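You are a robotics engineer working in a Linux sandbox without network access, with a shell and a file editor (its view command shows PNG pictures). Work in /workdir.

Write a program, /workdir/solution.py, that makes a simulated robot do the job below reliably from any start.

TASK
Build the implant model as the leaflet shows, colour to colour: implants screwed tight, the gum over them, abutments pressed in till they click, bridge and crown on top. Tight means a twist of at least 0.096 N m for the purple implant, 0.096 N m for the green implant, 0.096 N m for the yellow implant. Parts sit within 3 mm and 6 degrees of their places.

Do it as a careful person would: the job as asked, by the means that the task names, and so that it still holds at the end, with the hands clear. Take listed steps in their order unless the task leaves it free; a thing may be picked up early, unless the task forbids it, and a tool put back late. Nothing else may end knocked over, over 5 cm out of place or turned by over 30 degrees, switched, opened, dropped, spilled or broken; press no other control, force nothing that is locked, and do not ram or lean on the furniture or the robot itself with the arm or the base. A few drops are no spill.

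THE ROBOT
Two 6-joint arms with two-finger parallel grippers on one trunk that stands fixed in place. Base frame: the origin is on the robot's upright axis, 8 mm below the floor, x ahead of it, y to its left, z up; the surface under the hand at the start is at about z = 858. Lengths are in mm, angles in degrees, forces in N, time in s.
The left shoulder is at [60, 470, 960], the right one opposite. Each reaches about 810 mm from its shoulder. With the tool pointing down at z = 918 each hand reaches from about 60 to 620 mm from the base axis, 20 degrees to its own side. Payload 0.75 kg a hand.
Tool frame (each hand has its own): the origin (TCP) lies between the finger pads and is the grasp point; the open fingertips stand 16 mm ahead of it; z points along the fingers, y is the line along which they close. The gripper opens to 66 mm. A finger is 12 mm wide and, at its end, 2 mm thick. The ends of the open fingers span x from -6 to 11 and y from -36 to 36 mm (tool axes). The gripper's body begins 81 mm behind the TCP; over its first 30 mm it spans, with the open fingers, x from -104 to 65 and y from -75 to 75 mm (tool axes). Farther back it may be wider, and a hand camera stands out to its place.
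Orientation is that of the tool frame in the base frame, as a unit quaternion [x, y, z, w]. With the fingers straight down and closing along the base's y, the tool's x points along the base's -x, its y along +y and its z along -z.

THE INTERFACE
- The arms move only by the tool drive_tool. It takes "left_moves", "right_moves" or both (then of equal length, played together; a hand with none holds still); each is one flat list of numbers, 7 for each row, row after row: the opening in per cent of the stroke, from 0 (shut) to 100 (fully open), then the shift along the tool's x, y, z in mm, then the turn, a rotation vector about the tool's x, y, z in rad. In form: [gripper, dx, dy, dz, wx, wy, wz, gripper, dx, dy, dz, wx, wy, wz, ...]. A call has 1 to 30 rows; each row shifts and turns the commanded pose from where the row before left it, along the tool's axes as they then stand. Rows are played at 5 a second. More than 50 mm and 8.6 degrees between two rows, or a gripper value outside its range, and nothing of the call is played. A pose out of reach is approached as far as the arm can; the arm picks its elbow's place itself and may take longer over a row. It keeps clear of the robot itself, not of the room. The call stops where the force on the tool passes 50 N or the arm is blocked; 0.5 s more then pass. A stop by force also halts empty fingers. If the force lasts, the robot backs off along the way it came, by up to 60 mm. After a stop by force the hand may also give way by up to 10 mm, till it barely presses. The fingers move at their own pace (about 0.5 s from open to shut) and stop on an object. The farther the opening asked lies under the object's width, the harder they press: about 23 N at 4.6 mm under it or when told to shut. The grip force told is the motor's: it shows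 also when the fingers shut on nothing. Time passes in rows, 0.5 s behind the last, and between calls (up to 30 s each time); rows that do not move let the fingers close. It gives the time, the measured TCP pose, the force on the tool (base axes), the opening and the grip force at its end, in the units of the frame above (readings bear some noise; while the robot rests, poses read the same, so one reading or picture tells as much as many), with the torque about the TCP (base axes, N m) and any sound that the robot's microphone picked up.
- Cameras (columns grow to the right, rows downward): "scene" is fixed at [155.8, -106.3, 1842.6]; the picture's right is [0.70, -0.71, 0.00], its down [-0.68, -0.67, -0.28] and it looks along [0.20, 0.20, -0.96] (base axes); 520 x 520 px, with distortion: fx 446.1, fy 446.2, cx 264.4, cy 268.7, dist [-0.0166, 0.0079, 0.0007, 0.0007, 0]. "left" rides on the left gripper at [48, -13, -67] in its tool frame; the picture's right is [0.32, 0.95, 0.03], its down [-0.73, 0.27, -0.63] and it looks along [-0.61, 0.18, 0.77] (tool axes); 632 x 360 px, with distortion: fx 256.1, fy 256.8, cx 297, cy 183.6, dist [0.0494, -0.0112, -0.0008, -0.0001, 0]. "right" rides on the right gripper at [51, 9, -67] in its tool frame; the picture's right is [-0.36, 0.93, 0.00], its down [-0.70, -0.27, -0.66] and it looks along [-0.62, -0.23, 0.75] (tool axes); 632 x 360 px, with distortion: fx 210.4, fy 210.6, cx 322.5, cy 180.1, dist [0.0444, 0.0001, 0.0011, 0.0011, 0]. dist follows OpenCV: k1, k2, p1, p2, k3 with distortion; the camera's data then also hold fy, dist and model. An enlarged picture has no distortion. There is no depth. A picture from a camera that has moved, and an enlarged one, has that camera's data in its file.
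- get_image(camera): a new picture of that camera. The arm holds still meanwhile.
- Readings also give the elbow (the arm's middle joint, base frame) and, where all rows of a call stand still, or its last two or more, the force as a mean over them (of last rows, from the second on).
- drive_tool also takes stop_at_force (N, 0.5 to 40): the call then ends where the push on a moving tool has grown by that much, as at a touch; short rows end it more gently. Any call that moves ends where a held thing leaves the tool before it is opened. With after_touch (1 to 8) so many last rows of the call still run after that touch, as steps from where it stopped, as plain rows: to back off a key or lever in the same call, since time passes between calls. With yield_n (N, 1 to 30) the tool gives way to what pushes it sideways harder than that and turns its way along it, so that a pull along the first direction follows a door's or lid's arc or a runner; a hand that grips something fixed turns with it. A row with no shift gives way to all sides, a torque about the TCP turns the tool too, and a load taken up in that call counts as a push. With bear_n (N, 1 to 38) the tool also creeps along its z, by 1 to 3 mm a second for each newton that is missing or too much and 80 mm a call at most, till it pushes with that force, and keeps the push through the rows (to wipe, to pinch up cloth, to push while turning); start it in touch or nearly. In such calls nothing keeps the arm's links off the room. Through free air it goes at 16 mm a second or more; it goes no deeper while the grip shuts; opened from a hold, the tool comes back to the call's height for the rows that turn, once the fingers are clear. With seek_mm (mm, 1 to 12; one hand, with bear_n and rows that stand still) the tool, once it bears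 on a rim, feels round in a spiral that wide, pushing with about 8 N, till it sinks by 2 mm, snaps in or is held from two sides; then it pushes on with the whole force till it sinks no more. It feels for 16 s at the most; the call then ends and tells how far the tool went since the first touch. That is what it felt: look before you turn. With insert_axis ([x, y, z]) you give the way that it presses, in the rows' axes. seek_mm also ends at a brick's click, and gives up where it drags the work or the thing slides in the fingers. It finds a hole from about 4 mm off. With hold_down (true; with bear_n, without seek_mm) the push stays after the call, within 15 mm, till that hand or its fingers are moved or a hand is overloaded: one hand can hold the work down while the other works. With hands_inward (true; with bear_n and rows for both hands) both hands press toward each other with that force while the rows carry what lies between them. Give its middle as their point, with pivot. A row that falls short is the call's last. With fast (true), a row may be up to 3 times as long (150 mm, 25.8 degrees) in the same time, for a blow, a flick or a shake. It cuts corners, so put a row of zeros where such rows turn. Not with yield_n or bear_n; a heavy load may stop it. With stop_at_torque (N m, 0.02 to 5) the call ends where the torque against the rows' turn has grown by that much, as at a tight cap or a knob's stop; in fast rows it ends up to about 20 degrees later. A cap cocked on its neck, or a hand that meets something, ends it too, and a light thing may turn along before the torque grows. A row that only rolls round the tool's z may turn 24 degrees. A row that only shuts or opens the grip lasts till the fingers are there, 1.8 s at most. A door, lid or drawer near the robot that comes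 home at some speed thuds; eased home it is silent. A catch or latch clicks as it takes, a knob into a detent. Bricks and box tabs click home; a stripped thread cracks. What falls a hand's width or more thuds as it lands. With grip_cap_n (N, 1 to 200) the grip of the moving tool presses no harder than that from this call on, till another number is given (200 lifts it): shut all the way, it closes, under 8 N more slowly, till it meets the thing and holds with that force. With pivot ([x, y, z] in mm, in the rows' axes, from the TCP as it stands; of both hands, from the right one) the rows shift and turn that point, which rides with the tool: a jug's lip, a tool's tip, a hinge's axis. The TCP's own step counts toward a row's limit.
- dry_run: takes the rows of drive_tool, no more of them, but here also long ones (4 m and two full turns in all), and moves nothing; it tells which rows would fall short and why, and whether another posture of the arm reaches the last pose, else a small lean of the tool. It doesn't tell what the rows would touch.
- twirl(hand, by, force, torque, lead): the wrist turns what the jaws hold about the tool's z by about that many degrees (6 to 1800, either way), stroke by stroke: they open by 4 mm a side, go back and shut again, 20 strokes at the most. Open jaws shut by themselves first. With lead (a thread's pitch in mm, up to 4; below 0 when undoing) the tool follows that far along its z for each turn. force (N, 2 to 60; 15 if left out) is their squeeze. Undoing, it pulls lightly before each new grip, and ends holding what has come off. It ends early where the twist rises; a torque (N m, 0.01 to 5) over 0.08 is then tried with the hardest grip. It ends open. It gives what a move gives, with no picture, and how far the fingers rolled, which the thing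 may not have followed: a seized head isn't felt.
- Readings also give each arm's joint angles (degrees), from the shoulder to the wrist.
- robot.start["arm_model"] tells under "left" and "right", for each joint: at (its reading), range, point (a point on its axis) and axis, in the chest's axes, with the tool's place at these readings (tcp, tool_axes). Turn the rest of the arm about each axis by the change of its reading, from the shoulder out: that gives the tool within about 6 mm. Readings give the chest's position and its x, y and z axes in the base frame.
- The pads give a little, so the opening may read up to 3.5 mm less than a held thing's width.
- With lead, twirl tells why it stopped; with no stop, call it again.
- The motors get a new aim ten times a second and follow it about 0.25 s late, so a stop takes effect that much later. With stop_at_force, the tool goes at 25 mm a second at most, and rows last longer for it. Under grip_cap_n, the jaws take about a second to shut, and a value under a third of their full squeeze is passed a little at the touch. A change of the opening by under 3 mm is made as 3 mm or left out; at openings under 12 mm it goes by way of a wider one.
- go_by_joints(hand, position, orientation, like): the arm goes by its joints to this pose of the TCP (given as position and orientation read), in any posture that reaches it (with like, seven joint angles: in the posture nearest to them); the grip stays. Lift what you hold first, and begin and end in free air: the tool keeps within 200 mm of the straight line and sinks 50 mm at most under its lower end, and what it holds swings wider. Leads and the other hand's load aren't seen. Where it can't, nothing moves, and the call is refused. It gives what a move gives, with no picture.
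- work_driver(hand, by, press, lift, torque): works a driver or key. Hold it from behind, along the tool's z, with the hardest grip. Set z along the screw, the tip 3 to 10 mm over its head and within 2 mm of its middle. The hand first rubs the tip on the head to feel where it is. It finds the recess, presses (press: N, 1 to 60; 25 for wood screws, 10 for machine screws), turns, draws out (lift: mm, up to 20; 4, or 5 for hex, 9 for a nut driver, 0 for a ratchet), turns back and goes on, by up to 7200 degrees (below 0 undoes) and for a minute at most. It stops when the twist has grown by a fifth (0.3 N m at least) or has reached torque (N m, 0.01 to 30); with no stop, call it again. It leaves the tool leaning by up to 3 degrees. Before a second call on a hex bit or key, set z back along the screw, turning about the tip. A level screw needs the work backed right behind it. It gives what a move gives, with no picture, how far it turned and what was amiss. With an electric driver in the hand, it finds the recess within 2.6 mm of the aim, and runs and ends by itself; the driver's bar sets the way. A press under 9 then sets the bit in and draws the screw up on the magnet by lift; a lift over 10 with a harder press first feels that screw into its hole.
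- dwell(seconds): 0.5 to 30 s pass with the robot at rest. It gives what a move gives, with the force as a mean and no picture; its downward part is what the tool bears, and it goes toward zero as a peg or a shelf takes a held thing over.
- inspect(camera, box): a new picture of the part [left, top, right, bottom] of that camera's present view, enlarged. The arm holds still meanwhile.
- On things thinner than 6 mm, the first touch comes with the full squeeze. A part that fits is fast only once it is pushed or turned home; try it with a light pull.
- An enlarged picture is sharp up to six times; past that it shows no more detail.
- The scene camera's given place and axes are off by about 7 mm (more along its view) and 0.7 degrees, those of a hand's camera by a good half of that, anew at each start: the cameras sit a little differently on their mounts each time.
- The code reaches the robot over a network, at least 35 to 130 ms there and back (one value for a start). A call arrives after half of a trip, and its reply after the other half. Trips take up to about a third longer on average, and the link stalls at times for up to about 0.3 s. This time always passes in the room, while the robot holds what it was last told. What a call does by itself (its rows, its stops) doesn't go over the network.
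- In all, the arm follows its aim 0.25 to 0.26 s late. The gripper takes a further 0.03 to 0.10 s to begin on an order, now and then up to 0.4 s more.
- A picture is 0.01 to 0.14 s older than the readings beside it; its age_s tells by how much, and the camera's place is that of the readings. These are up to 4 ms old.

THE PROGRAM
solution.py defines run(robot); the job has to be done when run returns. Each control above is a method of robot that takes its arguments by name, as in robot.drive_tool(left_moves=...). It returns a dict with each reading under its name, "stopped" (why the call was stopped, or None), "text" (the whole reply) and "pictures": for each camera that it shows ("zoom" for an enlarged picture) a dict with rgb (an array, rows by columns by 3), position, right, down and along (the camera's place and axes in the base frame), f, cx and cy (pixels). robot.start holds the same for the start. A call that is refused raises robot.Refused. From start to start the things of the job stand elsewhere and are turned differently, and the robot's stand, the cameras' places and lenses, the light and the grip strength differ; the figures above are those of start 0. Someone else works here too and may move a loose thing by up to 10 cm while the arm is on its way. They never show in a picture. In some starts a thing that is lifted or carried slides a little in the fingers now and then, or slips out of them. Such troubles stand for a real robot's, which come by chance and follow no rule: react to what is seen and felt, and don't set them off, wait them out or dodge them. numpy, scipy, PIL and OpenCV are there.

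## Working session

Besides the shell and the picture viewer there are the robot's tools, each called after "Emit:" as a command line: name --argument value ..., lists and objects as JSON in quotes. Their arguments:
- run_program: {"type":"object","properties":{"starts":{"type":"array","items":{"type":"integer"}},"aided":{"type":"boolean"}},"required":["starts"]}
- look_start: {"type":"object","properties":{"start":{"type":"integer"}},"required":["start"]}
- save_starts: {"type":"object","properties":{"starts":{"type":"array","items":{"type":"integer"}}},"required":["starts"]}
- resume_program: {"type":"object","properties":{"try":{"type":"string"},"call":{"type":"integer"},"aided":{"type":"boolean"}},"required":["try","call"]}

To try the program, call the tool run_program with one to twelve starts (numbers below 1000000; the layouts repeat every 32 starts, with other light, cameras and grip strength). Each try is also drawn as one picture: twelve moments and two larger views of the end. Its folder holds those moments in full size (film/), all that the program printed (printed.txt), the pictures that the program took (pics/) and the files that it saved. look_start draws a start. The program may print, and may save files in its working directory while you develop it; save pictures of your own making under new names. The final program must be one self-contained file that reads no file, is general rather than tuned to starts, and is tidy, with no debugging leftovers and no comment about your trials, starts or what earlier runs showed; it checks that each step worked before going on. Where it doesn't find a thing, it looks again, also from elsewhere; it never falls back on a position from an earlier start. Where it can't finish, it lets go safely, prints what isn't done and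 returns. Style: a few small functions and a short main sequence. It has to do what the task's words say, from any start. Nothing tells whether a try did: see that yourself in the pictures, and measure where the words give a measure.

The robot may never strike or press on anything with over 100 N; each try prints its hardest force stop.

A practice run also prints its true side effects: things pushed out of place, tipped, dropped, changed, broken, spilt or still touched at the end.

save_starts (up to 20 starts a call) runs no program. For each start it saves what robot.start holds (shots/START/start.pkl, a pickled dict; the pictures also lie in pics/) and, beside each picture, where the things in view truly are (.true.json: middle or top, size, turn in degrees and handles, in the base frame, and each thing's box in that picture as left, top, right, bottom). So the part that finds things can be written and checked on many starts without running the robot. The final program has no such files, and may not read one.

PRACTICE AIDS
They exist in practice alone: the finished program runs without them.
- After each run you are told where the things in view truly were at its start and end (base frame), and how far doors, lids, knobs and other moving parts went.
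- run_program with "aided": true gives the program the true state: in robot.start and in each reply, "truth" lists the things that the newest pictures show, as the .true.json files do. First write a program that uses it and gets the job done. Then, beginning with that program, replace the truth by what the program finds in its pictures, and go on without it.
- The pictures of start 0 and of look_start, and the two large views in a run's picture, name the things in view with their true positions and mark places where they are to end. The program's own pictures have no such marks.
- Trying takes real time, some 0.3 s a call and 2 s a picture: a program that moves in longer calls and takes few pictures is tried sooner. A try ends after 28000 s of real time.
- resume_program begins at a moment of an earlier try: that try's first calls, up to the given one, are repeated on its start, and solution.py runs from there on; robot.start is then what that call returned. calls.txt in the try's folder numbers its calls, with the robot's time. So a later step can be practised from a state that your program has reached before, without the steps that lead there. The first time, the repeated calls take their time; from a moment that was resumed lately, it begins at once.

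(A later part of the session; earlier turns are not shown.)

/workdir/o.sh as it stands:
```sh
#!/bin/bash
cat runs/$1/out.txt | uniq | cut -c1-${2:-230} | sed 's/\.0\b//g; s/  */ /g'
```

```bash
cd /workdir; cut -c1-260 runs/046_start144/moves.txt | tail -12; cat src/70_*.py
```

```text
18 follow travel l [217.3, 35.4, 982.1] [  79.3   -0.2  126.6  -99.6   22.1 -141.6] 66.1 F [1.5, -10.1, -3.2] [-0.04, -0.2, 0.25]
20 follow travel l [356.5, 84.9, 1035.2] [  46.8    0.3  106.1   26.4   32.3 -154.7] 66.1 F [-7.0, 5.7, -2.7] [0.03, -0.15, 0.08]
22 follow travel l [330.6, 55.0, 986.7] [ 47.3   5.3 118.5  91.8  24.5  70.8] 66.1 F [0.4, 0.7, 2.7] [-0.08, 0.09, -0.29]
23 follow travel l [332.1, 56.6, 981.8] [ 47.3   5.6 119.5  95.9  23.9  83.7] 66.1 F [-1.5, 2.9, 1.0] [-0.2, 0.12, -0.25]
25 follow travel l [428.4, 86.2, 1005.1] [ 28.5  22.3  88.6  65.   63.1 136.2] 66.1 F [-10.8, 4.8, -1.4] [-0.05, -0.15, 0.27]
27 follow travel l [394.0, 3.1, 1001.9] [ 40.7  38.1  54.6  43.9  80.5 113.9] 66.1 F [-14.2, 11.1, -3.4] [-0.21, -0.07, 0.26]
29 follow travel l [283.2, -48.7, 1070.3] [ 71.2  25.7  56.2 -13.4  73.5 163. ] 66.1 F [3.3, -10.0, 0.6] [0.03, 0.09, 0.03]
31 follow travel l [303.8, -0.4, 967.3] [ 61.7  11.9 104.3   7.4  19.1 126.6] 66.1 F [5.7, -11.4, -1.3] [0.29, 0.09, -0.03]
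33 follow travel l [86.7, 174.9, 1078.4] [ 84.9 -12.1  99.7  -0.1  92.    0. ] 66.1 F [0.7, -1.3, -5.8] [-0.27, 0.03, -0.01]
34 park sight_jaw l [85.9, 175.1, 1078.7] [ 85.1 -12.2  99.7  -0.2  92.    0.1] 66.1 F [1.3, -5.3, 5.4] [0.27, 0.12, -0.03]
35 follow travel r [109.7, -32.2, 1279.0] [106.2  10.1  53.2 -59.   96.1 -25.9] 66.1 F [-0.5, 1.9, 4.0] [0.24, -0.15, 0.14]
36 follow travel r [4.4, -8.2, 1011.7] [113.3  38.4  56.2 -45.7 112.4 -54.5] 66.1 F [1.6, -3.9, 1.1] [0.22, -0.02, 0.15]
# ---------------------------------------------------------------- choosing grasps

HOVER = 24.0
Grasp = collections.namedtuple("Grasp", "tool width merit")
Reach = collections.namedtuple("Reach", "score arm tool opening width place")
SNUG, ROOMY, CRAMPED = [(4, 0)], [(7, 0)], [(7, 0), (3.5, 0), (6, 3), (6, -3)]


def grasp(point, facing, lean, roll, depth):
    """The tool's pose on a part: the pads close on a point, `depth` mm ahead of the TCP."""
    return pose(turn(Z, facing) @ turn(X, roll) @ turn(Y, 180 + lean), point) @ pose(position=(-3.3, 0, -depth))


def round_grasps(part):
    """Across the part, best with its lower end towards the camera, or end to end.

    Each seat: height, radius, the leans from the axis, depths and merit."""
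    shank = 7 + COLOURS.index(part.colour)
    seats, blind = {"implant": ([(37, 12, 0, 180, (6, 9), 0), (40, 12, 0, 60, (10.5,), -3),
                                 (19, shank, 75, 180, (8, 11), -3), (9, shank, 60, 180, (10,), -5)], 1),
                    "abutment": ([(22.5, 7, 0, 90, (9.5, 11), 0), (10.5, 11, 0, 180, (8, 11), -3)], 3)}[part.kind]
    for height, radius, least, most, depths, merit in seats:
        for lean, depth in itertools.product(np.arange(-172.5, 181, 7.5), depths):
            if least <= abs(lean) <= most:
                yield Grasp(grasp(height * part.scale * Z, 0, lean, 0, depth), 2 * radius * part.scale,
                            merit - .6 * (depth - depths[0]) - blind * (35 < lean < 95))
    for facing, depth in itertools.product((0, 180), (9, 12)):
        tool = pose(turn(X, 90), part.shape.middle) @ grasp(0 * Z, facing, 0, 0, depth)
        yield Grasp(tool, 2 * part.shape.half[2], -8)


def flat_grasps(part):
    """Across the part; a bridge also from top to bottom. Each seat: place along the part, facing and merit."""
    seats, height, width, depth = {"gum": ([(15, 0, 0), (40, 0, -2), (-42, 0, -2)], 8, 48, 10),
                                   "bridge": ([(0, 0, 0), (42, 0, -4), (-42, 0, -4)], 16, 38, 6),
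                                   "crown": ([(0, 0, 0), (0, 90, -3)], 16, 37.5, 6)}[part.kind]
    leans = range(-50, 51, 10) if part.kind == "gum" else range(-170, 181, 10)
    for (x, facing, merit), flip, lean in itertools.product(seats, (0, 180), leans):
        point, merit = np.array([x, 0, height]) * part.scale, merit - (min(abs(lean), 60) / 40) ** 2
        for roll in (0, -12, 12):
            yield Grasp(grasp(point, facing + flip, lean, roll, depth), width * part.scale, merit - abs(roll) / 2)
        if part.kind == "bridge":
            yield Grasp(grasp(point, flip, lean, 90, 14), 33 * part.scale, merit)


def stand_grasps(stand):
    half = stand.shape.half
    for face, x, flip, lean in itertools.product(range(4), (0, -40, 40), (0, 180), (0, -20, 20, -40, 40)):
        width, height = half[[2, 1] if face % 2 else [1, 2]]
        tool = pose(turn(X, 90 * face), stand.shape.middle) @ grasp([x, 0, height - 7], flip, lean, 0, 8)
        yield Grasp(tool, 2 * width, -abs(x) / 20)


@functools.lru_cache(None)
def grasps(thing):
    kind = round_grasps if thing.round else stand_grasps if thing.kind == "stand" else flat_grasps
    return Grasp(*map(np.array, zip(*kind(thing))))


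def twins(part, place):
    """The poses in which the part looks just the same."""
    if part.round:
        place = pose(turn(Z, heading(place[:, 2])) @ turn(Y, angle(place[:3, 2], Z)), place[:3, 3])
    return place @ pose(turn(Z, np.arange(0, 360, 15 if part.round else 180 if part.colour == "ivory" else 360)))


def raised(tools, height):
    """Tool poses drawn up in the plane of the fingers."""
    up = Z - tools[..., :3, 1] * tools[..., 2:3, 1]
    return pose(tools[..., :3, :3], tools[..., :3, 3] + height * up / norm(up, axis=-1, keepdims=True))


def straddles(part, place, tools, opening):
    """Whether the open fingers pass by the part itself on their way down to these poses."""
    tips = hand_balls(opening)[hand_balls(opening)[:, 2] > -15]
    tools = np.array([raised(tools, height) for height in (0, 5, 10, 16)])
    points = tips[:, :3] @ tools[..., :3, :3].swapaxes(-1, -2) + tools[..., None, :3, 3]
    gaps = part.shape.room(place, points.reshape(-1, 3), np.resize(tips[:, 3], points.size // 3))
    return gaps.reshape(points.shape[:3]).min(axis=(0, 2)) > 1.5


def rate(bench, arm, part, place, tools, opening):
    """Scores tool poses at a part by their room, reach and lean; those that can't be had get minus infinity."""
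    postures = np.array([arm.solve(raised(tools, height)) for height in (0, 9, HOVER)])
    margins, scores = joint_margin(postures).min(0), np.full(len(tools), -np.inf)
    some = np.flatnonzero(margins > 0)
    some = some[straddles(part, place, tools[some], opening)]
    if len(some):
        room = bench.room(arm, postures[:, some].reshape(-1, 6), opening, [part])
        gaps, floor = np.reshape(room, (2, 3, -1)).min(1)
        floor += np.clip(bench.table - part.lowest(place), 0, 4)
        lean = np.degrees(np.arccos(-tools[some, 2, 2].clip(-1)))
        score = 4 * np.log(gaps.clip(1, 8) / 8) + 5 * (gaps - 1).clip(None, 0) + floor.clip(None, 0)
        score += (margins[some].clip(0, 10) - 10) / 4
        score -= (lean / 50) ** 2 + 6 * abs(tools[some, 2, 1])
        score += 2 * (apart(tools[some], part.favourite) < 14)
        score -= 4 * sum(apart(tools[some], missed) < 20 for missed in part.missed)
        scores[some] = np.where((gaps > -3) & (floor > -1.5), score, -np.inf)
    return scores


def reaches(bench, arm, part, place, spreads, only=None, roll=.6):
    """For each grasp of the part at that place, the best way for the arm to have it, if there is one.

    spreads: the gaps that the open fingers may leave on each side, with a sideways shift."""
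    holds, found = grasps(part), {}
    which = np.arange(len(holds.tool)) if only is None else np.array(list(only), int)
    tools = (twins(part, place)[:, None] @ holds.tool[which]).reshape(-1, 4, 4)
    which = np.resize(which, len(tools))
    keep = (tools[:, 2, 2] < -.05) & (abs(tools[:, 2, 1]) < roll)
    for (side, shift), width in itertools.product(spreads, set(holds.width[which[keep]])):
        some, opening = keep & (holds.width[which] == width), min(width + 2 * side, WIDEST)
        poses = tools[some] @ pose(position=shift * Y)
        scores = rate(bench, arm, part, place, poses, opening) - abs(shift) / 2 - abs(side - spreads[0][0]) / 2
        for k, tool, score in zip(which[some], poses, scores + holds.merit[which[some]]):
            if score > (found[k].score if k in found else -np.inf):
                found[k] = Reach(score, arm, tool, opening, width, place)
    return found


def carry_to(bench, arm, place, spreads):
    """The way to have the held part at a place without changing the grasp, if there is one."""
    like = apart(twins(arm.held, arm.held.place)[:, None] @ grasps(arm.held).tool, arm.tool).min(0).argmin()
    return reaches(bench, arm, arm.held, place, spreads, [like], .9 if toppled(arm.held) else .3).get(like)


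def best_pair(takes, puts):
    """The best (score, take, put) that share a grasp."""
    pairs = [(takes[k].score + puts[k].score, takes[k], puts[k]) for k in takes.keys() & puts.keys()]
    return max(pairs, key=lambda pair: pair[0], default=(-np.inf, None, None))


def clearance(thing, place, solids):
    points = np.linspace(thing.shape.corners[::5], np.roll(thing.shape.corners[::5], 7, axis=0), 9).reshape(-1, 3)
    return min(shape.room(at, apply(place, points), np.zeros(len(points))).min() for shape, at in solids)


def neighbours(part, things, distance):
    """Those of the things that are within a distance of the part, the nearest first."""
    gaps = {thing: clearance(part, part.place, [(thing.shape, thing.place)]) for thing in things}
    return [thing for thing in sorted(gaps, key=gaps.get) if gaps[thing] < distance]


def lies_on(thing, base):
    offset = (apply(inv(base.place), thing.middle()) - base.shape.middle) / base.shape.half
    return max(abs(offset[:2])) < 1 and offset[2] > .2


def toppled(part):
    """By how many degrees a bridge has rolled over, if it is too far to be set upright in one go."""
    roll = abs(heading(part.place[2, 2:0:-1]))
    return roll if part.kind == "bridge" and roll > 50 else 0


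def rests(part):
    """How to lay a part down: as it mostly lies, or else a step nearer to that, from which it may topple on."""
    if part.kind == "crown" and part.place[2, 2] < -.7:
        return [turn(X, 90), turn(Y, 90)]
    roll = max(step for step in (0, 36, 92, 125) if step <= .85 * toppled(part))
    return [turn(X, roll) @ part.attitudes[0]] * 3


def free_places(bench, part):
    """Poses on the table, clear of everything, in random order."""
    random, solids = np.random.default_rng(0), bench.solids(part, *bench.arms)
    spots = bench.jaw.place[:3, 3] + random.uniform([-100, -330, 15], [170, 400, 15], (900, 3))
    sizes = np.full(len(spots), part.shape.half[1] + 12)
    gaps = np.min([shape.room(place, spots, sizes) for shape, place in solids], axis=0)
    spots = spots[(gaps > 15) & (bench.top.room(spots, 0 * sizes) < -25)]
    spots = spots[np.argsort(norm(spots - bench.jaw.place[:3, 3], axis=1) * random.uniform(.2, 1, len(spots)))]
    for spot, rest in itertools.product(spots, rests(part)):
        place = part.resting(turn(Z, random.uniform(0, 360)) @ rest, spot, bench.table + toppled(part) / 30)
        if clearance(part, place, solids) > 14:
            yield place


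def insertions(bench, arm, part, goal):
    """The ways to have a part at its goal; a nearly straight arm counts less, as it can't be placed finely."""
    return {k: put._replace(score=put.score - max(43 - arm.solve(put.tool)[2], 0) ** 2 / 12)
            for k, put in reaches(bench, arm, part, goal, SNUG, roll=.1).items()}


def plan_move(bench, part, goal, direct=True):
    """A take and a put: straight to the goal, or else to a place on the table from which the goal can be reached."""
    takes = {arm: reaches(bench, arm, part, part.place, CRAMPED) for arm in bench.arms}
    puts = {arm: insertions(bench, arm, part, goal) for arm in bench.arms}
    best = max((best_pair(takes[arm], puts[arm] if direct else {}) for arm in bench.arms), key=lambda pair: pair[0])
    roll = .9 if toppled(part) else .24
    for count, place in enumerate(itertools.islice(free_places(bench, part), 400)):
        if best[0] > -8 - count / 20 or not any(takes.values()):
            break
        there = {arm: reaches(bench, arm, part, place, ROOMY, {*takes[arm], *puts[arm]}, roll) for arm in bench.arms}
        onward = max(-50 - abs(place[1, 3]) / 20, *(best_pair(there[arm], puts[arm])[0] for arm in bench.arms))
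        for arm in bench.arms:
            score, take, put = best_pair(takes[arm], there[arm])
            best = max(best, (score / 2 + onward - 3, take, put), key=lambda pair: pair[0])
    return best[1:]


def plan_aside(bench, thing, part):
    """A take and a put that move a thing a little away from a part; a stand stays near where it first was."""
    solids, home, places = bench.solids(thing, part, *bench.arms), bench.homes[thing], []
    now = clearance(part, part.place, [(thing.shape, thing.place)])
    for way, far, spin in itertools.product(range(0, 360, 30), (15, 25, 35), (0, -12, 12)):
        place = moved(thing.place, np.r_[turn(Z, way)[:, 0] * far, 0, 0, spin])
        middle, turned = apply(place, thing.shape.middle), 90 - abs(90 - angle(place[:3, 0], home[:3, 0]))
        strays = thing.kind == "stand" and (norm(middle - apply(home, thing.shape.middle)) > 37 or turned > 15)
        gain = clearance(part, part.place, [(thing.shape, place)]) - now
        if gain > 7 and not strays and bench.top.room(middle[None], np.zeros(1)) < -5:
            places.append((gain + 3 * min(clearance(thing, place, solids), 5) - far / 10 - abs(spin) / 6, place))
    takes = {arm: reaches(bench, arm, thing, thing.place, CRAMPED) for arm in bench.arms}
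    pairs = [(worth, best_pair(takes[arm], reaches(bench, arm, thing, place, SNUG, takes[arm])))
             for worth, place in sorted(places, key=lambda p: -p[0])[:15] for arm in bench.arms]
    return max(pairs, key=lambda p: p[0] + p[1][0] / 2, default=(0, [None] * 3))[1][1:]
```

```bash
cd /workdir; ls src; cat src/80_*.py src/90_*.py
```

```text
10_geometry.py
20_shapes.py
30_vision.py
40_things.py
50_arm.py
60_bench.py
70_plan.py
80_handle.py
90_task.py
# ---------------------------------------------------------------- handling


def refit(thing, start, view, slack, axes=np.eye(3)):
    """Fits a thing from where it is thought to be, or else from where its colours are."""
    found = thing.fit(start, view, slack, 4, axes)
    if found[1] > .8:
        return found
    start = thing.fit(overlay(thing.shape, start, view, 15)[0], view, slack, 8, axes)[0]
    other = thing.fit(start, view, slack, 4, axes)
    return other if other[1] > found[1] + .1 else found


def visible(bench, arm, joints, thing):
    """How many points of a thing's outline the hand's camera would see from a posture."""
    tool = arm.tool_at(joints)
    hand = [(hand_shape(round(arm.width)), tool)] + ([(arm.held.shape, tool @ arm.grasp)] if arm.held else [])
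    view = View(arm.camera.whole, tool @ arm.camera.mount, 1).behind(hand + bench.solids(thing, arm, arm.held))
    return len(outline(thing.shape, thing.place, view)[0])


def glimpse(bench, arm, thing):
    """Measures a thing anew with the hand's camera; tells whether it was about where it was thought to be."""
    view = arm.camera.look(thing.corners(), 10).behind(bench.solids(thing))
    level = not thing.round and abs(thing.place[2, :3]).max() > .998
    found = refit(thing, thing.place, view, [5, 5, 3, .5, .5, 5] if level else [5, 5, 3, 10, 10, 10])
    if found[1] < .7 and thing.odd:
        anew = recognise(bench, thing, view, thing.middle(), heading(thing.place[:, 0]))
        found = max(found, anew, key=lambda f: f[1])
    if found[1] > .55:
        bench.found(thing, found[0])
    return found[1] > .55


def visit(bench, arm, thing, near):
    """Measures a thing from a posture with a good view, close to a given one; tells whether it was seen."""
    tool = arm.tool_at(near)
    beside = np.array([arm.solve(shifted(tool, side * tool[:3, 1])) for side in range(-75, 76, 25)])
    postures = [near, *free(bench, arm, beside, 10), *viewpoints(bench, arm, thing.middle(), (150, 240))[:40]]
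    postures.sort(key=lambda joints: norm((joints - near) * SWEEP) - min(visible(bench, arm, joints, thing), 140))
    return any(travel(bench, arm, joints) and glimpse(bench, arm, thing) for joints in postures[:15:5])


def hover(bench, arm, posture):
    """Measures the jaw's place anew and takes the arm to a posture that depends on it."""
    return visit(bench, arm, bench.jaw, posture()) and travel(bench, arm, posture())


def check_hold(bench, arm):
    """Tells whether the part is seen in the hand, and measures how it sits, as it may have slid or swung."""
    part = arm.held
    if not part or part.kind == "stand":
        return bool(part)
    view, axes = arm.camera.look(part.corners(), 12).behind(bench.solids(part)), arm.tool[:3, :3]
    best = part.fit(part.place, view, [2, .5, 2, 1.5, 6, 1.5], 4, axes)
    for swung, slid in itertools.product((0, 25, -25, 50, -50, 75, -75), (0 * Z, 7 * Z, 7 * X, -7 * X)):
        if best[1] > .72:
            break
        place = arm.tool @ pose(turn(Y, swung), PADS + slid) @ pose(position=-PADS) @ arm.grasp
        for reach in (8, 4):
            place, score = part.fit(place, view, [3, .7, 3, 2, 10, 2], reach, axes)
        best = (place, score) if score > best[1] + .08 else best
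    if best[1] > .4:
        part.place, arm.grasp = best[0], inv(arm.tool) @ best[0]
    return best[1] > .4


def descend(arm, tool, height, tolerance):
    """Lines the hand up over a pose, then sinks on to it; tells whether nothing was in the way."""
    above = raised(tool, height)
    if abs(tool[2, 1]) < .1:
        above = arm.tool_at(arm.dipped(arm.solve(tool), -height))
    arm.settle(above, [tolerance, tolerance, 4, 2, 2, 2])
    arm.follow([arm.joints + arm.solve(tool) - arm.solve(above)], .15)
    if arm.tool[2, 3] - tool[2, 3] < 10:
        arm.settle(tool, [1.5, 1.5, 1.2, 3, 3, 3], tries=5)
    return arm.tool[2, 3] - tool[2, 3] < 4 and not arm.bears()


def take_up(bench, part, take):
    arm, arm.opening = take.arm, take.opening
    park(bench, bench.other(arm))
    if travel(bench, arm, arm.solve(raised(take.tool, HOVER))) and descend(arm, take.tool, HOVER, 1.0):
        arm.grip(0)
        if abs(arm.width - take.width + 1.5) < 4.5:
            arm.held, arm.grasp, arm.source = part, inv(arm.tool) @ part.place, take
            arm.grasp[1, 3] -= apply(arm.grasp, part.shape.middle)[1]
            arm.rise(10 if part.kind == "stand" else 40)
            return check_hold(bench, arm) or bool(arm.held)
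    part.missed.append(take.tool)
    let_go(arm, min(arm.width + 6, take.opening))
    return False


def let_go(arm, opening, height=40):
    arm.held = None
    arm.grip(opening)
    if abs(arm.tool[2, 1]) > .3:
        arm.follow([arm.solve(raised(arm.tool, height))], .2)
    arm.dip(-height, .3)


def fetch(bench, part, plan):
    """Takes a part in hand, planning anew after each close look; returns where it is to be put."""
    take, put = plan()
    for leeway in (16, 24, 32, np.inf, np.inf):
        arm = take.arm if take else bench.nearest_arm(part.middle())
        park(bench, bench.other(arm))
        if take:
            arm.opening, part.favourite = take.opening, take.tool
            if not travel(bench, arm, arm.solve(raised(take.tool, HOVER + 14))):
                part.missed.append(take.tool)
        if not (take and glimpse(bench, arm, part) or visit(bench, arm, part, arm.joints) or sweep(bench, part)):
            break
        for other in neighbours(part, [bench.jaw, *bench.loose(part)], 20):
            if visible(bench, arm, arm.joints, other) > 40:
                glimpse(bench, arm, other)
        take, put = plan()
        if take is None:
            break
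        if take.arm is arm and apart(take.tool, part.favourite) < leeway:
            return put if take_up(bench, part, take) else None
    return None


def tool_for(part, grasp, place, like):
    """The tool pose, nearest to a given one, that brings a part in that grasp to a place."""
    held = like @ grasp
    if part.round:
        return pose(swing(held[:3, 2], place[:3, 2]) @ held[:3, :3], place[:3, 3]) @ inv(grasp)
    return min(twins(part, place), key=lambda twin: apart(twin, held)) @ inv(grasp)


def set_down(bench, put):
    """Lowers the held part to a resting place and lets go."""
    arm, part = put.arm, put.arm.held
    tool = tool_for(part, arm.grasp, put.place, put.tool)
    if travel(bench, arm, arm.dipped(arm.solve(tool), -15)) and (check_hold(bench, arm) or arm.held):
        arm.dip(part.lowest(part.place) - part.lowest(put.place) + 3)
        let_go(arm, put.opening)


def lay_down(arm):
    """Lowers the held part on to whatever is under it and lets go."""
    before = np.inf
    while arm.tool[2, 3] < before - 3:
        before = arm.tool[2, 3]
        arm.dip(8)
    let_go(arm, arm.source.opening)


def put_away(bench):
    """Lays whatever is still in a hand on a free spot of the table, or where it came from, or right where it is."""
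    for arm in (arm for arm in bench.arms if arm.held):
        puts = (carry_to(bench, arm, place, ROOMY) for place in itertools.islice(free_places(bench, arm.held), 400))
        for put in [*itertools.islice(filter(None, puts), 2), arm.source]:
            if arm.held:
                set_down(bench, put)
        if arm.held:
            lay_down(arm)


def shift_by_plan(bench, thing, plan):
    if put := fetch(bench, thing, plan):
        set_down(bench, put)
    return put is not None


def make_room(bench, part):
    """Moves the nearest thing that hems a part in a little away from it; tells whether there was one to move."""
    return any(shift_by_plan(bench, thing, lambda: plan_aside(bench, thing, part))
               for thing in neighbours(part, bench.loose(part), 16) if not lies_on(part, thing))


# ---------------------------------------------------------------- the steps of the job

CLICK_FORCE = 45
STIFF, TIGHT = .12, .3  # N m at the wrist's motor, of which about .05 is its own friction
INSIDE = {"implant": 8, "gum": 10, "abutment": 4.5, "bridge": 14, "crown": 14}
PRESS_AT = {"gum": (5, 0, 15), "abutment": (0, 0, 30), "bridge": (0, 0, 26), "crown": (0, 0, 26)}


def goal_of(bench, part):
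    return bench.seat(part, max(SEATED[part.kind], -14))


def height(bench, part):
    """How far the part is above its seat."""
    return (inv(bench.seat(part, SEATED[part.kind])) @ part.place)[2, 3]


def unclicked(bench, *newest):
    """Whether one of the abutments put in was not heard to click, or was heard to pop out again."""
    mounted = sum(part.kind == "abutment" and part.level is not None for part in bench.things.values())
    return mounted + len(newest) > sum(arm.clicks for arm in bench.arms)


def press(bench, arm, part, least, most):
    """Lowers and pushes the held part, then eases off; tells whether it has found its way in.

    It gets the least force in any case, and once it is inside, up to the most or till it clicks."""
    clicks = arm.clicks
    arm.dip(height(bench, part))
    for force in range(0, most, 3):
        if not arm.held or arm.clicks > clicks or most < CLICK_FORCE and height(bench, part) < 1:
            break
        if force > least and height(bench, part) > INSIDE[part.kind] or not arm.push(3, part.middle()):
            break
    arm.ease()
    return arm.clicks > clicks or arm.held and height(bench, part) < INSIDE[part.kind]


def caught(bench, part):
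    """Whether a part's foot has at least entered the mouth of its place."""
    return height(bench, part) < (ENTRY[part.kind] - SEATED[part.kind]) * part.scale - 1.5


def fingertip_posture(bench, part, point):
    """The arm and its most upright posture that set the shut fingertips on a point of a part."""
    for lean, arm, facing in itertools.product(range(0, 61, 10), bench.arms, (0, 90, -90, 45, -45)):
        tool = pose(turn(Z, heading(point - arm.shoulder)) @ turn(Y, 180 - lean) @ turn(Z, facing), point)
        joints = arm.solve(tool @ pose(position=(3 * np.sign(tool[2, 0].round(1)) - 4, 0, -16)))
        if joint_margin(joints) > 3 and bench.room(arm, joints[None], 0, [part, bench.jaw, *bench.arms])[0] > 4:
            return arm, joints
    raise Trouble(f"the {part.name} is out of reach for pressing")


def press_on(bench, part, most, along=0):
    """Presses on a part in its place with the shut fingertips, till a click or up to a force."""
    point = apply(goal_of(bench, part), (PRESS_AT[part.kind] + along * X) * part.scale)
    arm, joints = fingertip_posture(bench, part, point)
    park(bench, bench.other(arm))
    arm.opening, clicks = 0, arm.clicks
    if travel(bench, arm, arm.dipped(joints, -30)):
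        arm.settle(arm.tool_at(arm.dipped(joints, -20)), [.7, .7, 3, 3, 3, 5], 16 * Z)
        arm.dip(20)
        for _ in range(0, most, 3):
            if arm.clicks == clicks and apply(arm.tool, 16 * Z)[2] > point[2] - 6:
                arm.push(3, point)
        arm.ease()
        arm.dip(-30)


def sits(bench, arm, part):
    """Whether the part, now let go, is seen in its hole, or level on its seat."""
    view = arm.camera.look(part.corners(), 10).behind(bench.solids(part))
    place, score = refit(part, part.place, view, [1, 1, 2, 2, 2, 4])
    if score < .7:
        place, score = max((place, score), leaning(bench, part, view, part.middle()), key=lambda found: found[1])
    if score > (.45 if part.round else .75):
        part.place = place
    elif not visit(bench, arm, part, view_along(bench, arm, part.middle(), (150, 220), X - Z)):
        return False
    off = min((gap(twin, part.place) for twin in twins(part, bench.seat(part, SEATED[part.kind]))), key=norm)
    if part.round:
        return np.all(abs(off) < [6, 6, 14, 12, 12, 180])
    return np.all(abs(off) < [5, 5, 5, 4, 4, 4]) and off[2] < 2.5


def within_reach(bench, arm, put):
    """Whether the held part can be brought to its place as it now sits in the hand."""
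    joints = arm.solve(tool_for(arm.held, arm.grasp, goal_of(bench, arm.held), put.tool))
    return joint_margin(joints) > -3 and np.min(bench.room(arm, joints[None], arm.width, [arm.held])) > -3


def roomiest(bench, arm, part):
    """The opening that keeps the fingers farthest from both the part and its surroundings."""
    def least_gap(opening):
        return min(bench.room(arm, arm.joints[None], opening, [part])[0][0], (opening - arm.source.width) / 2).round()

    return max(np.minimum(arm.source.width + np.array([20, 16, 12, 8]), WIDEST), key=least_gap)


def insert(bench, part, put):
    """Lowers the held part on to its place and lets go once it is in; tells whether it is."""
    arm, planned = put.arm, inv(put.tool) @ put.place

    def above(clearance, aside=(0, 0, 0)):
        tool = tool_for(part, arm.grasp, bench.seat(part, ENTRY[part.kind] - 3), put.tool)
        return arm.dipped(arm.solve(shifted(tool, aside)), -3 - clearance)

    for aside in (0 * X, 0 * X, *turn(Z, [0, 180, 90, 270, 45, 225, 135, 315]) @ (1.6 * X)):
        if not (hover(bench, arm, lambda: above(32)) and check_hold(bench, arm) and within_reach(bench, arm, put)):
            break
        arm.follow([above(32), above(5)], .3)
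        arm.settle(arm.tool_at(above(5, aside)), [.5, .5, 2, 1.2, 1.2, 4 if part.round else .5], arm.grasp[:3, 3])
        most = CLICK_FORCE if part.kind == "abutment" and norm((arm.grasp - planned)[:3, 3]) < 9 else 6
        inside = arm.held and press(bench, arm, part, 6, most)
        if inside or arm.held and caught(bench, part) and press(bench, arm, part, 15, most):
            let_go(arm, roomiest(bench, arm, part))
            return True
        arm.follow([above(12)], .2)
    return False


def on_head(arm, part, lean, rolls):
    """Postures that hold an implant's head, the hand leaning and rolled round the implant by these angles."""
    facings = pose(turn(Z, heading(part.middle() - arm.shoulder) - np.asarray(rolls)), part.place[:3, 3])
    return arm.solve(facings @ grasp(40 * part.scale * Z, 0, -lean, 0, 10.5))


def longest_stroke(bench, part):
    """The arm, its lean and the first and last angle of the longest free stroke round an implant."""
    found, rolls = [], np.arange(-160, 161, 4)
    for arm, lean in itertools.product(bench.arms, range(0, 46, 5)):
        postures = on_head(arm, part, lean, rolls)
        barred = rolls[(joint_margin(postures) < 0) | (bench.room(arm, postures, 34, [part, *bench.arms])[0] < 1)]
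        first, last = max(barred[barred <= 0], default=-164) + 4, min(barred[barred >= 0], default=164) - 4
        if last - first > 30:
            found.append((last - first - 2 * lean, arm, lean, first, last))
    if not found:
        raise Trouble(f"the {part.name} is out of reach for turning")
    return max(found, key=lambda stroke: stroke[0])[1:]


def twist(arm):
    return -np.dot(arm.reply[f"{arm.name}_moment"], arm.tool[:3, 2])


def stroke(bench, arm, part, lean, roll, last):
    """Turns the gripped implant on, bearing down so that the jaw stays put, in small steps near the end.

    Returns how sure it is to be tight: 2 for a hard stop, 1 for a stiff stretch, on which the pads may slip."""
    stiff = []
    while roll < last and len(stiff) < 9:
        near = part.level < 2 - SHANK_LENGTH
        step = min(48 if not near else 6 if not stiff else 2 if stiff[-1] < TIGHT else .7, last - roll)
        bench.fix(part, max(part.level - PITCH * step / 360, -SHANK_LENGTH))
        if not arm.follow(on_head(arm, part, lean, np.linspace(roll, roll + step, 7)[1:]), .8, 5):
            break
        if arm.width < 24 * part.scale - 4:
            break
        roll += step
        stiff = stiff + [twist(arm)] if near and twist(arm) > STIFF or len(stiff) > 4 else []
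        if stiff and (min(stiff[-2:]) > TIGHT or stiff[-1] > 1.3 * TIGHT):
            return 2
    return int(len(stiff) > 4 and max(stiff) > (STIFF + TIGHT) / 2)


def tighten(bench, part):
    """Screws an implant in, stroke by stroke, until it is felt tight in more than one grip."""
    arm, lean, first, last = longest_stroke(bench, part)
    park(bench, bench.other(arm))
    arm.opening, sure, before = 34, 0, bench.jaw.place
    for _ in range(1500 // (last - first) + 4):
        start = max(first, -20) if sure else first
        if not hover(bench, arm, lambda: arm.dipped(on_head(arm, part, lean, start), -HOVER)):
            break
        jaw_turned, before = gap(bench.jaw.place, before)[5] > 4, bench.jaw.place
        if sure and jaw_turned:
            return True
        descend(arm, arm.tool_at(on_head(arm, part, lean, start)), HOVER, 1.2)
        gripped = arm.grip(0) and abs(arm.width - 24 * part.scale + 1) < 2.2
        felt = gripped and stroke(bench, arm, part, lean, start, last)
        sure = felt and sure + felt
        arm.ease()
        let_go(arm, 34, HOVER)
        if sure > 2 or not gripped:
            break
    return sure > 2


def screw_in(bench, part):
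    """Tells whether the implant got tight, or else that it isn't in its hole after all."""
    level = SEATED[part.kind]
    for _ in range(4):
        bench.fix(part, level)
        if tighten(bench, part):
            return True
        refresh(bench, bench.jaw)
        level, part.level = part.level, None
        if not sits(bench, bench.nearest_arm(part.middle()), part):
            return False
    raise Trouble(f"the {part.name} did not get tight")


def secure(bench, arm, part):
    """Finishes a part that has been put in its place; tells whether it is tight, clicked in or right down."""
    if part.kind == "implant":
        return sits(bench, arm, part) and screw_in(bench, part)
    if part.kind == "abutment":
        if unclicked(bench, part) and sits(bench, arm, part):
            press_on(bench, part, CLICK_FORCE)
        return not unclicked(bench, part)
    if sits(bench, arm, part):
        return True
    viewpoint = arm.joints
    press_on(bench, part, 15)
    part.place, arm.opening = shifted(part.place, -height(bench, part) * Z), WIDEST
    park(bench, bench.other(arm))
    return travel(bench, arm, viewpoint) and sits(bench, arm, part)


def clear_way(bench, part, eager):
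    """Moves what lies on the part or on the jaw, or stands too near for a good grasp; tells whether it did."""
    for other in bench.loose(part):
        if other.kind in SEATED and (lies_on(other, part) or lies_on(other, bench.jaw)):
            if shift_by_plan(bench, other, lambda: plan_move(bench, other, goal_of(bench, other), direct=False)):
                return True
    take = plan_move(bench, part, goal_of(bench, part))[0]
    return (eager or take is None or take.score < -7.5) and make_room(bench, part)


def mount(bench, part):
    """Gets a part on to its place from wherever it lies, by way of the table if it needs another grasp."""
    for attempt in range(16):
        refresh(bench, part)
        goal = goal_of(bench, part)
        put = not clear_way(bench, part, attempt > 5) and fetch(bench, part, lambda: plan_move(bench, part, goal))
        if put and put.place is not goal:
            set_down(bench, put)
        elif put and within_reach(bench, put.arm, put) and insert(bench, part, put) and secure(bench, put.arm, part):
            return bench.fix(part, -SHANK_LENGTH if part.kind == "implant" else SEATED[part.kind])
        put_away(bench)
    raise Trouble(f"the {part.name} would not go on its place")


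def click_again(bench, teeth):
    """Presses on the teeth, over their abutments, if one of these has popped out meanwhile."""
    for along in (-42, 42, -42, 42) if teeth.kind == "bridge" else (0, 0):
        if unclicked(bench):
            press_on(bench, teeth, CLICK_FORCE, along)
    if unclicked(bench):
        print(f"An abutment under the {teeth.name} has not clicked in again.")


def run(robot):
    bench = Bench(robot)
    steps = [f"{c} implant" for c in COLOURS] + ["gum"] + [f"{c} abutment" for c in COLOURS] + ["bridge", "crown"]
    try:
        prepare(bench)
        while steps:
            part = bench.things[steps[0]]
            mount(bench, part)
            if part.colour == "ivory":
                click_again(bench, part)
            steps.pop(0)
    except (Trouble, robot.Refused) as trouble:
        print(f"Stopped: {trouble}. Not done: {', '.join(steps)}.")
    with contextlib.suppress(Trouble, robot.Refused):
        put_away(bench)
        park(bench)
```

```bash
cd /workdir; cat dev/off.py | head -80; ls runs/046_start144 | head -20; grep -n "def fence_model" -A8 src/40_things.py; cat exp/all.py | head -120
```

```text
"offline: restore a snapshot.  usage: from off import *; b=load('024_start7',79)"
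import glob,re
src=open('/workdir/dev/core.py').read()+open('/workdir/dev/hooks.py').read()
exec(src,globals())
Thing.fit=_fit
class Fake: T={}
def load(run,n=None):
    fs=sorted(glob.glob('/workdir/runs/%s/state_*.pkl'%run),key=lambda f:int(re.findall(r'(\d+)\.pkl',f)[0]))
    f=fs[-1] if n is None else [f for f in fs if int(re.findall(r'(\d+)\.pkl',f)[0])<=n][-1] if n>0 else fs[0]
    grasps.cache_clear()
    return restore(Fake(),f)
def topview(b,extra=(),name='/workdir/tmp/top.png',k=1.0):
    im=np.full((int(560*k),int(1200*k),3),255,np.uint8)
    P=lambda p:np.int32(np.c_[(650-p[:,1])*k,(780-p[:,0])*k])
    C=dict(yellow=(0,200,230),purple=(200,0,160),green=(0,160,0),pink=(150,150,255),wood=(80,140,190),ivory=(190,190,190),dark=(40,40,40),bone=(170,210,220),paper=(230,230,230))
    cv2.polylines(im,[cv2.convexHull(P(b.top.corners))],True,(255,200,200))
    for t in b.things.values():
        if t.place is not None:
            for p in sorted(t.shape.pieces,key=lambda p:p.middle[2]):
                h=cv2.convexHull(P(apply(t.place,p.corners)))
                if p.colour in C: cv2.fillConvexPoly(im,h,C[p.colour])
                cv2.polylines(im,[h],True,(0,0,0))
    for p in P(np.reshape(extra,(-1,3))): cv2.circle(im,tuple(map(int,p)),2,(0,0,255),-1)
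    cv2.imwrite(name,im)
calls.txt
film
film.png
fits
moves.txt
out.txt
pics
printed.txt
solution.py
73:def fence_model():
74-    """What may stand round the jaw, in its frame, as long as nothing else has been looked at."""
75-    yield block(900, 300, 0, 60) + 170 * Y, None
76-    yield [(x, y, z) for x in (-900, 900) for y, z in ((105, 0), (250, 260), (600, 0))], None
77-    yield block(900, 200, 0, 600) + 390 * Y, None
78-
79-
80-class Thing:
81-    """attitudes, odd: the rotations in which it mostly rests, and those in which it may also be found."""

def quiet(name,good=True):
    def f(*a,o=globals()[name],**k):
        r=o(*a,**k)
        if bool(r)!=good: print('%s[%d %.0fs] %s%s ->'%(' '*DEPTH[0],SPY.n,SPY.clock,name,short(a)),r)
        return r
    globals()[name]=f
for n in ('glimpse','travel','check_hold','descend','take_up','visit','within_reach'): quiet(n)
trace('roomiest','longest_stroke','sweep','press','sits','plan_aside','press_on');after('sits',lambda b,a,p:print('   sits',short(inv(b.seat(p,0))@p.place)));quiet('search')
_short=short
def short(v):
    if isinstance(v,Reach): return '<%.1f %s %s t%.0f o%.0f w%.0f>'%(v.score,v.arm.name,v.tool[:3,3].round(),180-angle(v.tool[:3,2],Z),v.opening,v.width)
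    return _short(v)
_pm=plan_move
def plan_move(b,p,g,**k):
    t=time.time();r=_pm(b,p,g,**k)
    if sys._getframe(1).f_code.co_name=='clear_way' and r[0] and r[0].score>-7.5: return r
    print('  [%d] plan'%SPY.n,short(p.place),short(r),'GOAL' if r[1] and r[1].place is g else 'stage','%.1fs'%(time.time()-t));return r
trace('tighten','insert','set_down','mount',enter=True)
after('press',lambda b,a,p,l,m:st(a,'pressed %d'%m))
after('check_hold',lambda b,a:print('   [%d] grasp'%SPY.n,short(a.grasp),a.width))
TW={};_tw=twist
after('twist',lambda a:TW.update({SPY.n:round(100*_tw(a))}))
_stroke=stroke
def stroke(b,a,p,*x):
    r=_stroke(b,a,p,*x)
    if r or max(TW.values(),default=0)>15: print('   tw',*list(TW.values())[-14:],'->',r,'level %.1f'%p.level,'z %.0f'%(apply(inv(p.place),apply(a.tool,[3.3,0,10.5]))[2]/p.scale),'w',a.width,'jaw',b.jaw.place[:2,3],'%.1f'%heading(b.jaw.place[:,0]))
    TW.clear();return r
after('refresh',lambda b,p:(compare(b,[p.name]),snapshot(b)))
after('prepare',lambda b:(print('scale',b.jaw.scale),compare(b)))
_refit=refit
def refit(t,start,v,slack,axes=np.eye(3)):
    r=_refit(t,start,v,slack,axes);who=sys._getframe(1).f_code.co_name
    if who!='glimpse' and r[1]<.7: print('   [%d] low score'%SPY.n,who,round(r[1],2))
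    if t.colour=='ivory' or r[1]<.8:
        pickle.dump(dict(name=t.name,scale=t.scale,who=who,rgb=np.float16(v.rgb),camera=v.camera,f=v.f,centre=v.centre,start=start,slack=slack,axes=axes,result=r,
          blockers=[([(p.corners,p.colour,p.sign) for p in s.pieces],pl) for s,pl in v.blockers]),open('fits/%04d_%s.pkl'%(SPY.n,t.kind),'wb'))
    return r
_ch=check_hold
def check_hold(b,a):
    p=a.held;g=a.grasp;r=_ch(b,a)
    if p and p.kind!='stand':
        sc=BEST.get('fits/%04d_%s.jpg'%(SPY.n,p.name.replace(' ','_')),0);d=gap(g@pose(position=apply(inv(g),PADS)),a.grasp@pose(position=apply(inv(g),PADS)))
        if sc<.6 or norm(d[:3])>4 or norm(d[3:])>12: print('   [%d] hold'%SPY.n,round(sc,2),d.round())
    return r
def verdict(b):
    overview(b);T=SPY.T;j=T.get('jawbone model')
    if not j: return
    s=j['size'][0]/210;R=turn(Z,j['yaw']);bad=[]
    for n,t in b.things.items():
        if t.kind not in SEATED: continue
        r=T.get(TRUE.get(n,n))
        if not r: bad.append(n+' unseen');continue
        x={"gum": 0, "bridge": 21, "crown": -63}.get(t.kind, HOLE_X.get(t.colour));z=57+dict(implant=-8,gum=7.5,abutment=20,bridge=33.5,crown=33.5)[t.kind]-28.5
        e=(np.array(r['centre'])-j['centre'])@R-s*np.array([x,0,z]);print('  V',n,e,r['tilt'],wrap(r['yaw']-j['yaw']))
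        if norm(e)>2.5 or r['tilt']>3: bad.append(n)
    print('VERDICT',bad or 'OK',unclicked(b));print('VERDICT',len(bad) or 'OK',unclicked(b),file=sys.__stdout__)
_run=run;_Bench=Bench;RESUME=None
def run(robot):
    robot=begin(robot)
    class Bn(_Bench):
        def __new__(c,r):
            global B;globals()['Bench']=_Bench;B=restore(r,RESUME) if RESUME else _Bench(r);return B
    globals()['Bench']=Bn
    if RESUME:
        m=mount
        globals().update(prepare=lambda b:0,mount=lambda b,p:p.level is None and m(b,p))
    try: _run(robot)
    except Exception: print(traceback.format_exc())
    verdict(B);print('real',time.time()-robot.t0)
```

```bash
cd /workdir; ./o.sh 046_start132 200 | grep -n -B12 -A12 "force" | head -90; echo ======; ./o.sh 046_start148 200 | grep -n -B25 -A10 "passed\|force" | head -90
```

```text
140- [827 1302s] insert(purple abutment <-4.2 right [394. 50. 943.] t75 o22 w14>)
141- [832] grasp [25.1 -0.5 16.2] t104.7/-180 h-177.2 12.5
142- <840 drive_tool> heard: snap
143- [841 1326s] press(right purple abutment 6 45) -> True
144- pressed 45 841 tool [393.2 50.7 943.5] t105.8/30 h-148.9 lag [ 0. -1.2 -0.3 -0.2 0.3 0.2] w 12.1 F [-2.4, -1.3, 0.1] [0.18, -0.2, -0.16] [-0.7 0.2 4.2] t1.1/139 h126.6
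145- [841 1326s] roomiest(right purple abutment) -> 33.71
146- insert -> True
147-[843 1329s] mount(green abutment)
148- = green abutment [545.2 -42.3 866.6] t102.3/-85 h71.6 | err [-1.8 2. -7.6] true [544, -57, 861] 103 -134
149-SNAPSHOT 848
150- [848] plan [545.2 -42.3 866.6] t102.3/-85 h71.6 (<-0.8 right [548. -73. 867.] t42 o28 w14> <-4.1 right [390. -34. 945.] t60 o22 w14>) GOAL 1.5s
151- [850] plan [546.4 -44.7 865.6] t103.9/-84 h73.7 (<1.2 right [549. -75. 865.] t44 o28 w14> <-4.1 right [390. -34. 945.] t60 o22 w14>) GOAL 1.5s
152: <855 drive_tool> stopped in row 7 (right hand): the force on the tool passed its limit at 50 N (the readings are from after the stop); the commanded pose is now the measured one 
153- [856 1352s] descend(right [549.4 -74.9 864.8] t136.1/96 h95.7 24.00 1.00) -> False
154- [858 1355s] take_up(green abutment <1.2 right [549. -75. 865.] t44 o28 w14>) -> False
155- = green abutment [546.4 -44.7 865.6] t103.9/-84 h73.7 | err [-0.5 -0.4 -9. ] true [544, -57, 861] 103 -134
156-SNAPSHOT 863
157- [863] plan [546.4 -44.7 865.6] t103.9/-84 h73.7 (<-2.8 right [549. -75. 865.] t44 o28 w14> <-4.1 right [390. -34. 945.] t60 o22 w14>) GOAL 1.3s
158- [865] plan [546.3 -44.5 865.1] t103.5/-84 h67.1 (<-2.8 right [549. -75. 865.] t44 o28 w14> <-4.1 right [390. -34. 945.] t60 o22 w14>) GOAL 1.5s
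159- [870 1377s] descend(right [549.3 -74.7 864.5] t136.5/96 h95.6 24.00 1.00) -> False
160- [872 1380s] take_up(green abutment <-2.8 right [549. -75. 865.] t44 o28 w14>) -> False
161- = green abutment [546.3 -44.5 865.1] t103.5/-84 h67.1 | err [-0.6 -0.2 -9.4] true [544, -57, 861] 103 -134
162-SNAPSHOT 877
163- [877] plan [546.3 -44.5 865.1] t103.5/-84 h67.1 (<-3.8 right [546. -72. 869.] t20 o28 w14> <-1 right [ 431. -214. 872.] t13 o28 w14>) stage 2.2s
164- [879] plan [546. -44.2 864.4] t101.8/-84 h65.5 (<-2.1 right [546. -74. 868.] t31 o28 w14> <-4.8 right [389. -38. 943.] t75 o22 w14>) GOAL 1.5s
======
67- [400 617s] tighten(purple implant)
68- [400 617s] longest_stroke(purple implant) -> (right 15 -72 72)
69- tw -5 3 4 7 5 -1 -2 -1 7 3 7 -2 5 8 -> 0 level -30 z 38 w 23.4 jaw [421.3 -32.9] -83.3
70- tw 5 2 4 2 6 9 10 22 14 16 17 17 34 46 -> 2 level -30 z 38 w 22.6 jaw [421.2 -32.9] -83.4
71- tw 65 -> 2 level -30 z 39 w 22.6 jaw [421.3 -32.5] -83.4
72- tighten -> True
73-[617 939s] mount(green implant)
74- = green implant [434.7 364.5 865.1] t82.5/108 h105 | err [-1.1 -2.4 -0.8] true [426, 385, 867] 83 -142
75-SNAPSHOT 623
76- [623] plan [434.7 364.5 865.1] t82.5/108 h105 (<-0.6 left [422. 405. 873.] t38 o38 w24> <-0.8 left [427. -93. 944.] t45 o32 w24>) GOAL 1.8s
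77- [625] plan [434.3 365.8 863.8] t83.4/108 h100.1 (<1.4 left [421. 407. 871.] t38 o38 w24> <-0.8 left [427. -93. 944.] t45 o32 w24>) GOAL 1.7s
78- [633] grasp [30.7 1.2 33. ] t134.9/-178 h-178.9 23.9
79- [633 966s] insert(green implant <-0.8 left [427. -93. 944.] t45 o32 w24>)
80- <634 drive_tool> stopped in row 7 (left hand): the held thing left the tool; the commanded pose is now the measured one 
81- [635 969s] travel(left [-65.7 24.2 76.9 19.3 60.4 -26.7]) -> False
82- [638 976s] check_hold(left) -> False
83- [638] grasp [30.7 1.2 33. ] t134.9/-178 h-178.9 0
84- insert -> False
85- = green implant [320.2 379.1 865.4] t83.1/161 h85 | err [-0.8 -2.1 -0.9] true [297, 386, 867] 83 68
86-SNAPSHOT 645
87- [645] plan [320.2 379.1 865.4] t83.1/161 h85 (<-2.1 left [287. 390. 877.] t16 o38 w24> <-2.8 left [422. -93. 936.] t68 o32 w24>) GOAL 1.6s
88- [647] plan [320.5 381. 864.5] t83.1/161 h84.2 (<-0.2 left [287. 392. 876.] t16 o38 w24> <-2.8 left [422. -93. 936.] t68 o32 w24>) GOAL 1.6s
89- [653] grasp [-30.3 0.8 20. ] t112.2/-0 h54.5 23.7
90- [653 998s] insert(green implant <-2.8 left [422. -93. 936.] t68 o32 w24>)
91- [658] grasp [-30.9 -0. 19.3] t111.9/1 h55.7 23.4
92: <664 drive_tool> stopped in row 8 (left hand): the force on the tool passed its limit at 50 N (the readings are from after the stop); the commanded pose is now the measured one 
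93- [668 1021s] press(left green implant 6 6) -> True
94- pressed 6 668 tool [422.7 -93.6 932.1] t112.2/-18 h-16.6 lag [-0.1 -1.7 -0.3 0. -0.1 0.1] w 22.1 F [1.1, -3.2, -0.3] [0.11, -0.21, 0.15] [ 0.3 0.1 -18. ] t0.7/9 h37.5
95- [668 1021s] roomiest(left green implant) -> 43.82
96- insert -> True
97- [671 1024s] sits(left green implant) -> True
98- sits [ -1.4 -3.6 -16.7] t0.7/25 h37.4
99- [671 1024s] tighten(green implant)
100- [671 1024s] longest_stroke(green implant) -> (right 0 -160 160)
101- tw 14 13 12 3 8 13 12 14 14 18 20 14 21 22 -> 1 level -30 z 36 w 22.6 jaw [417.9 -32.3] -84.1
102- tw 21 19 32 38 -> 2 level -30 z 40 w 22.4 jaw [417.6 -32.2] -84.7
```

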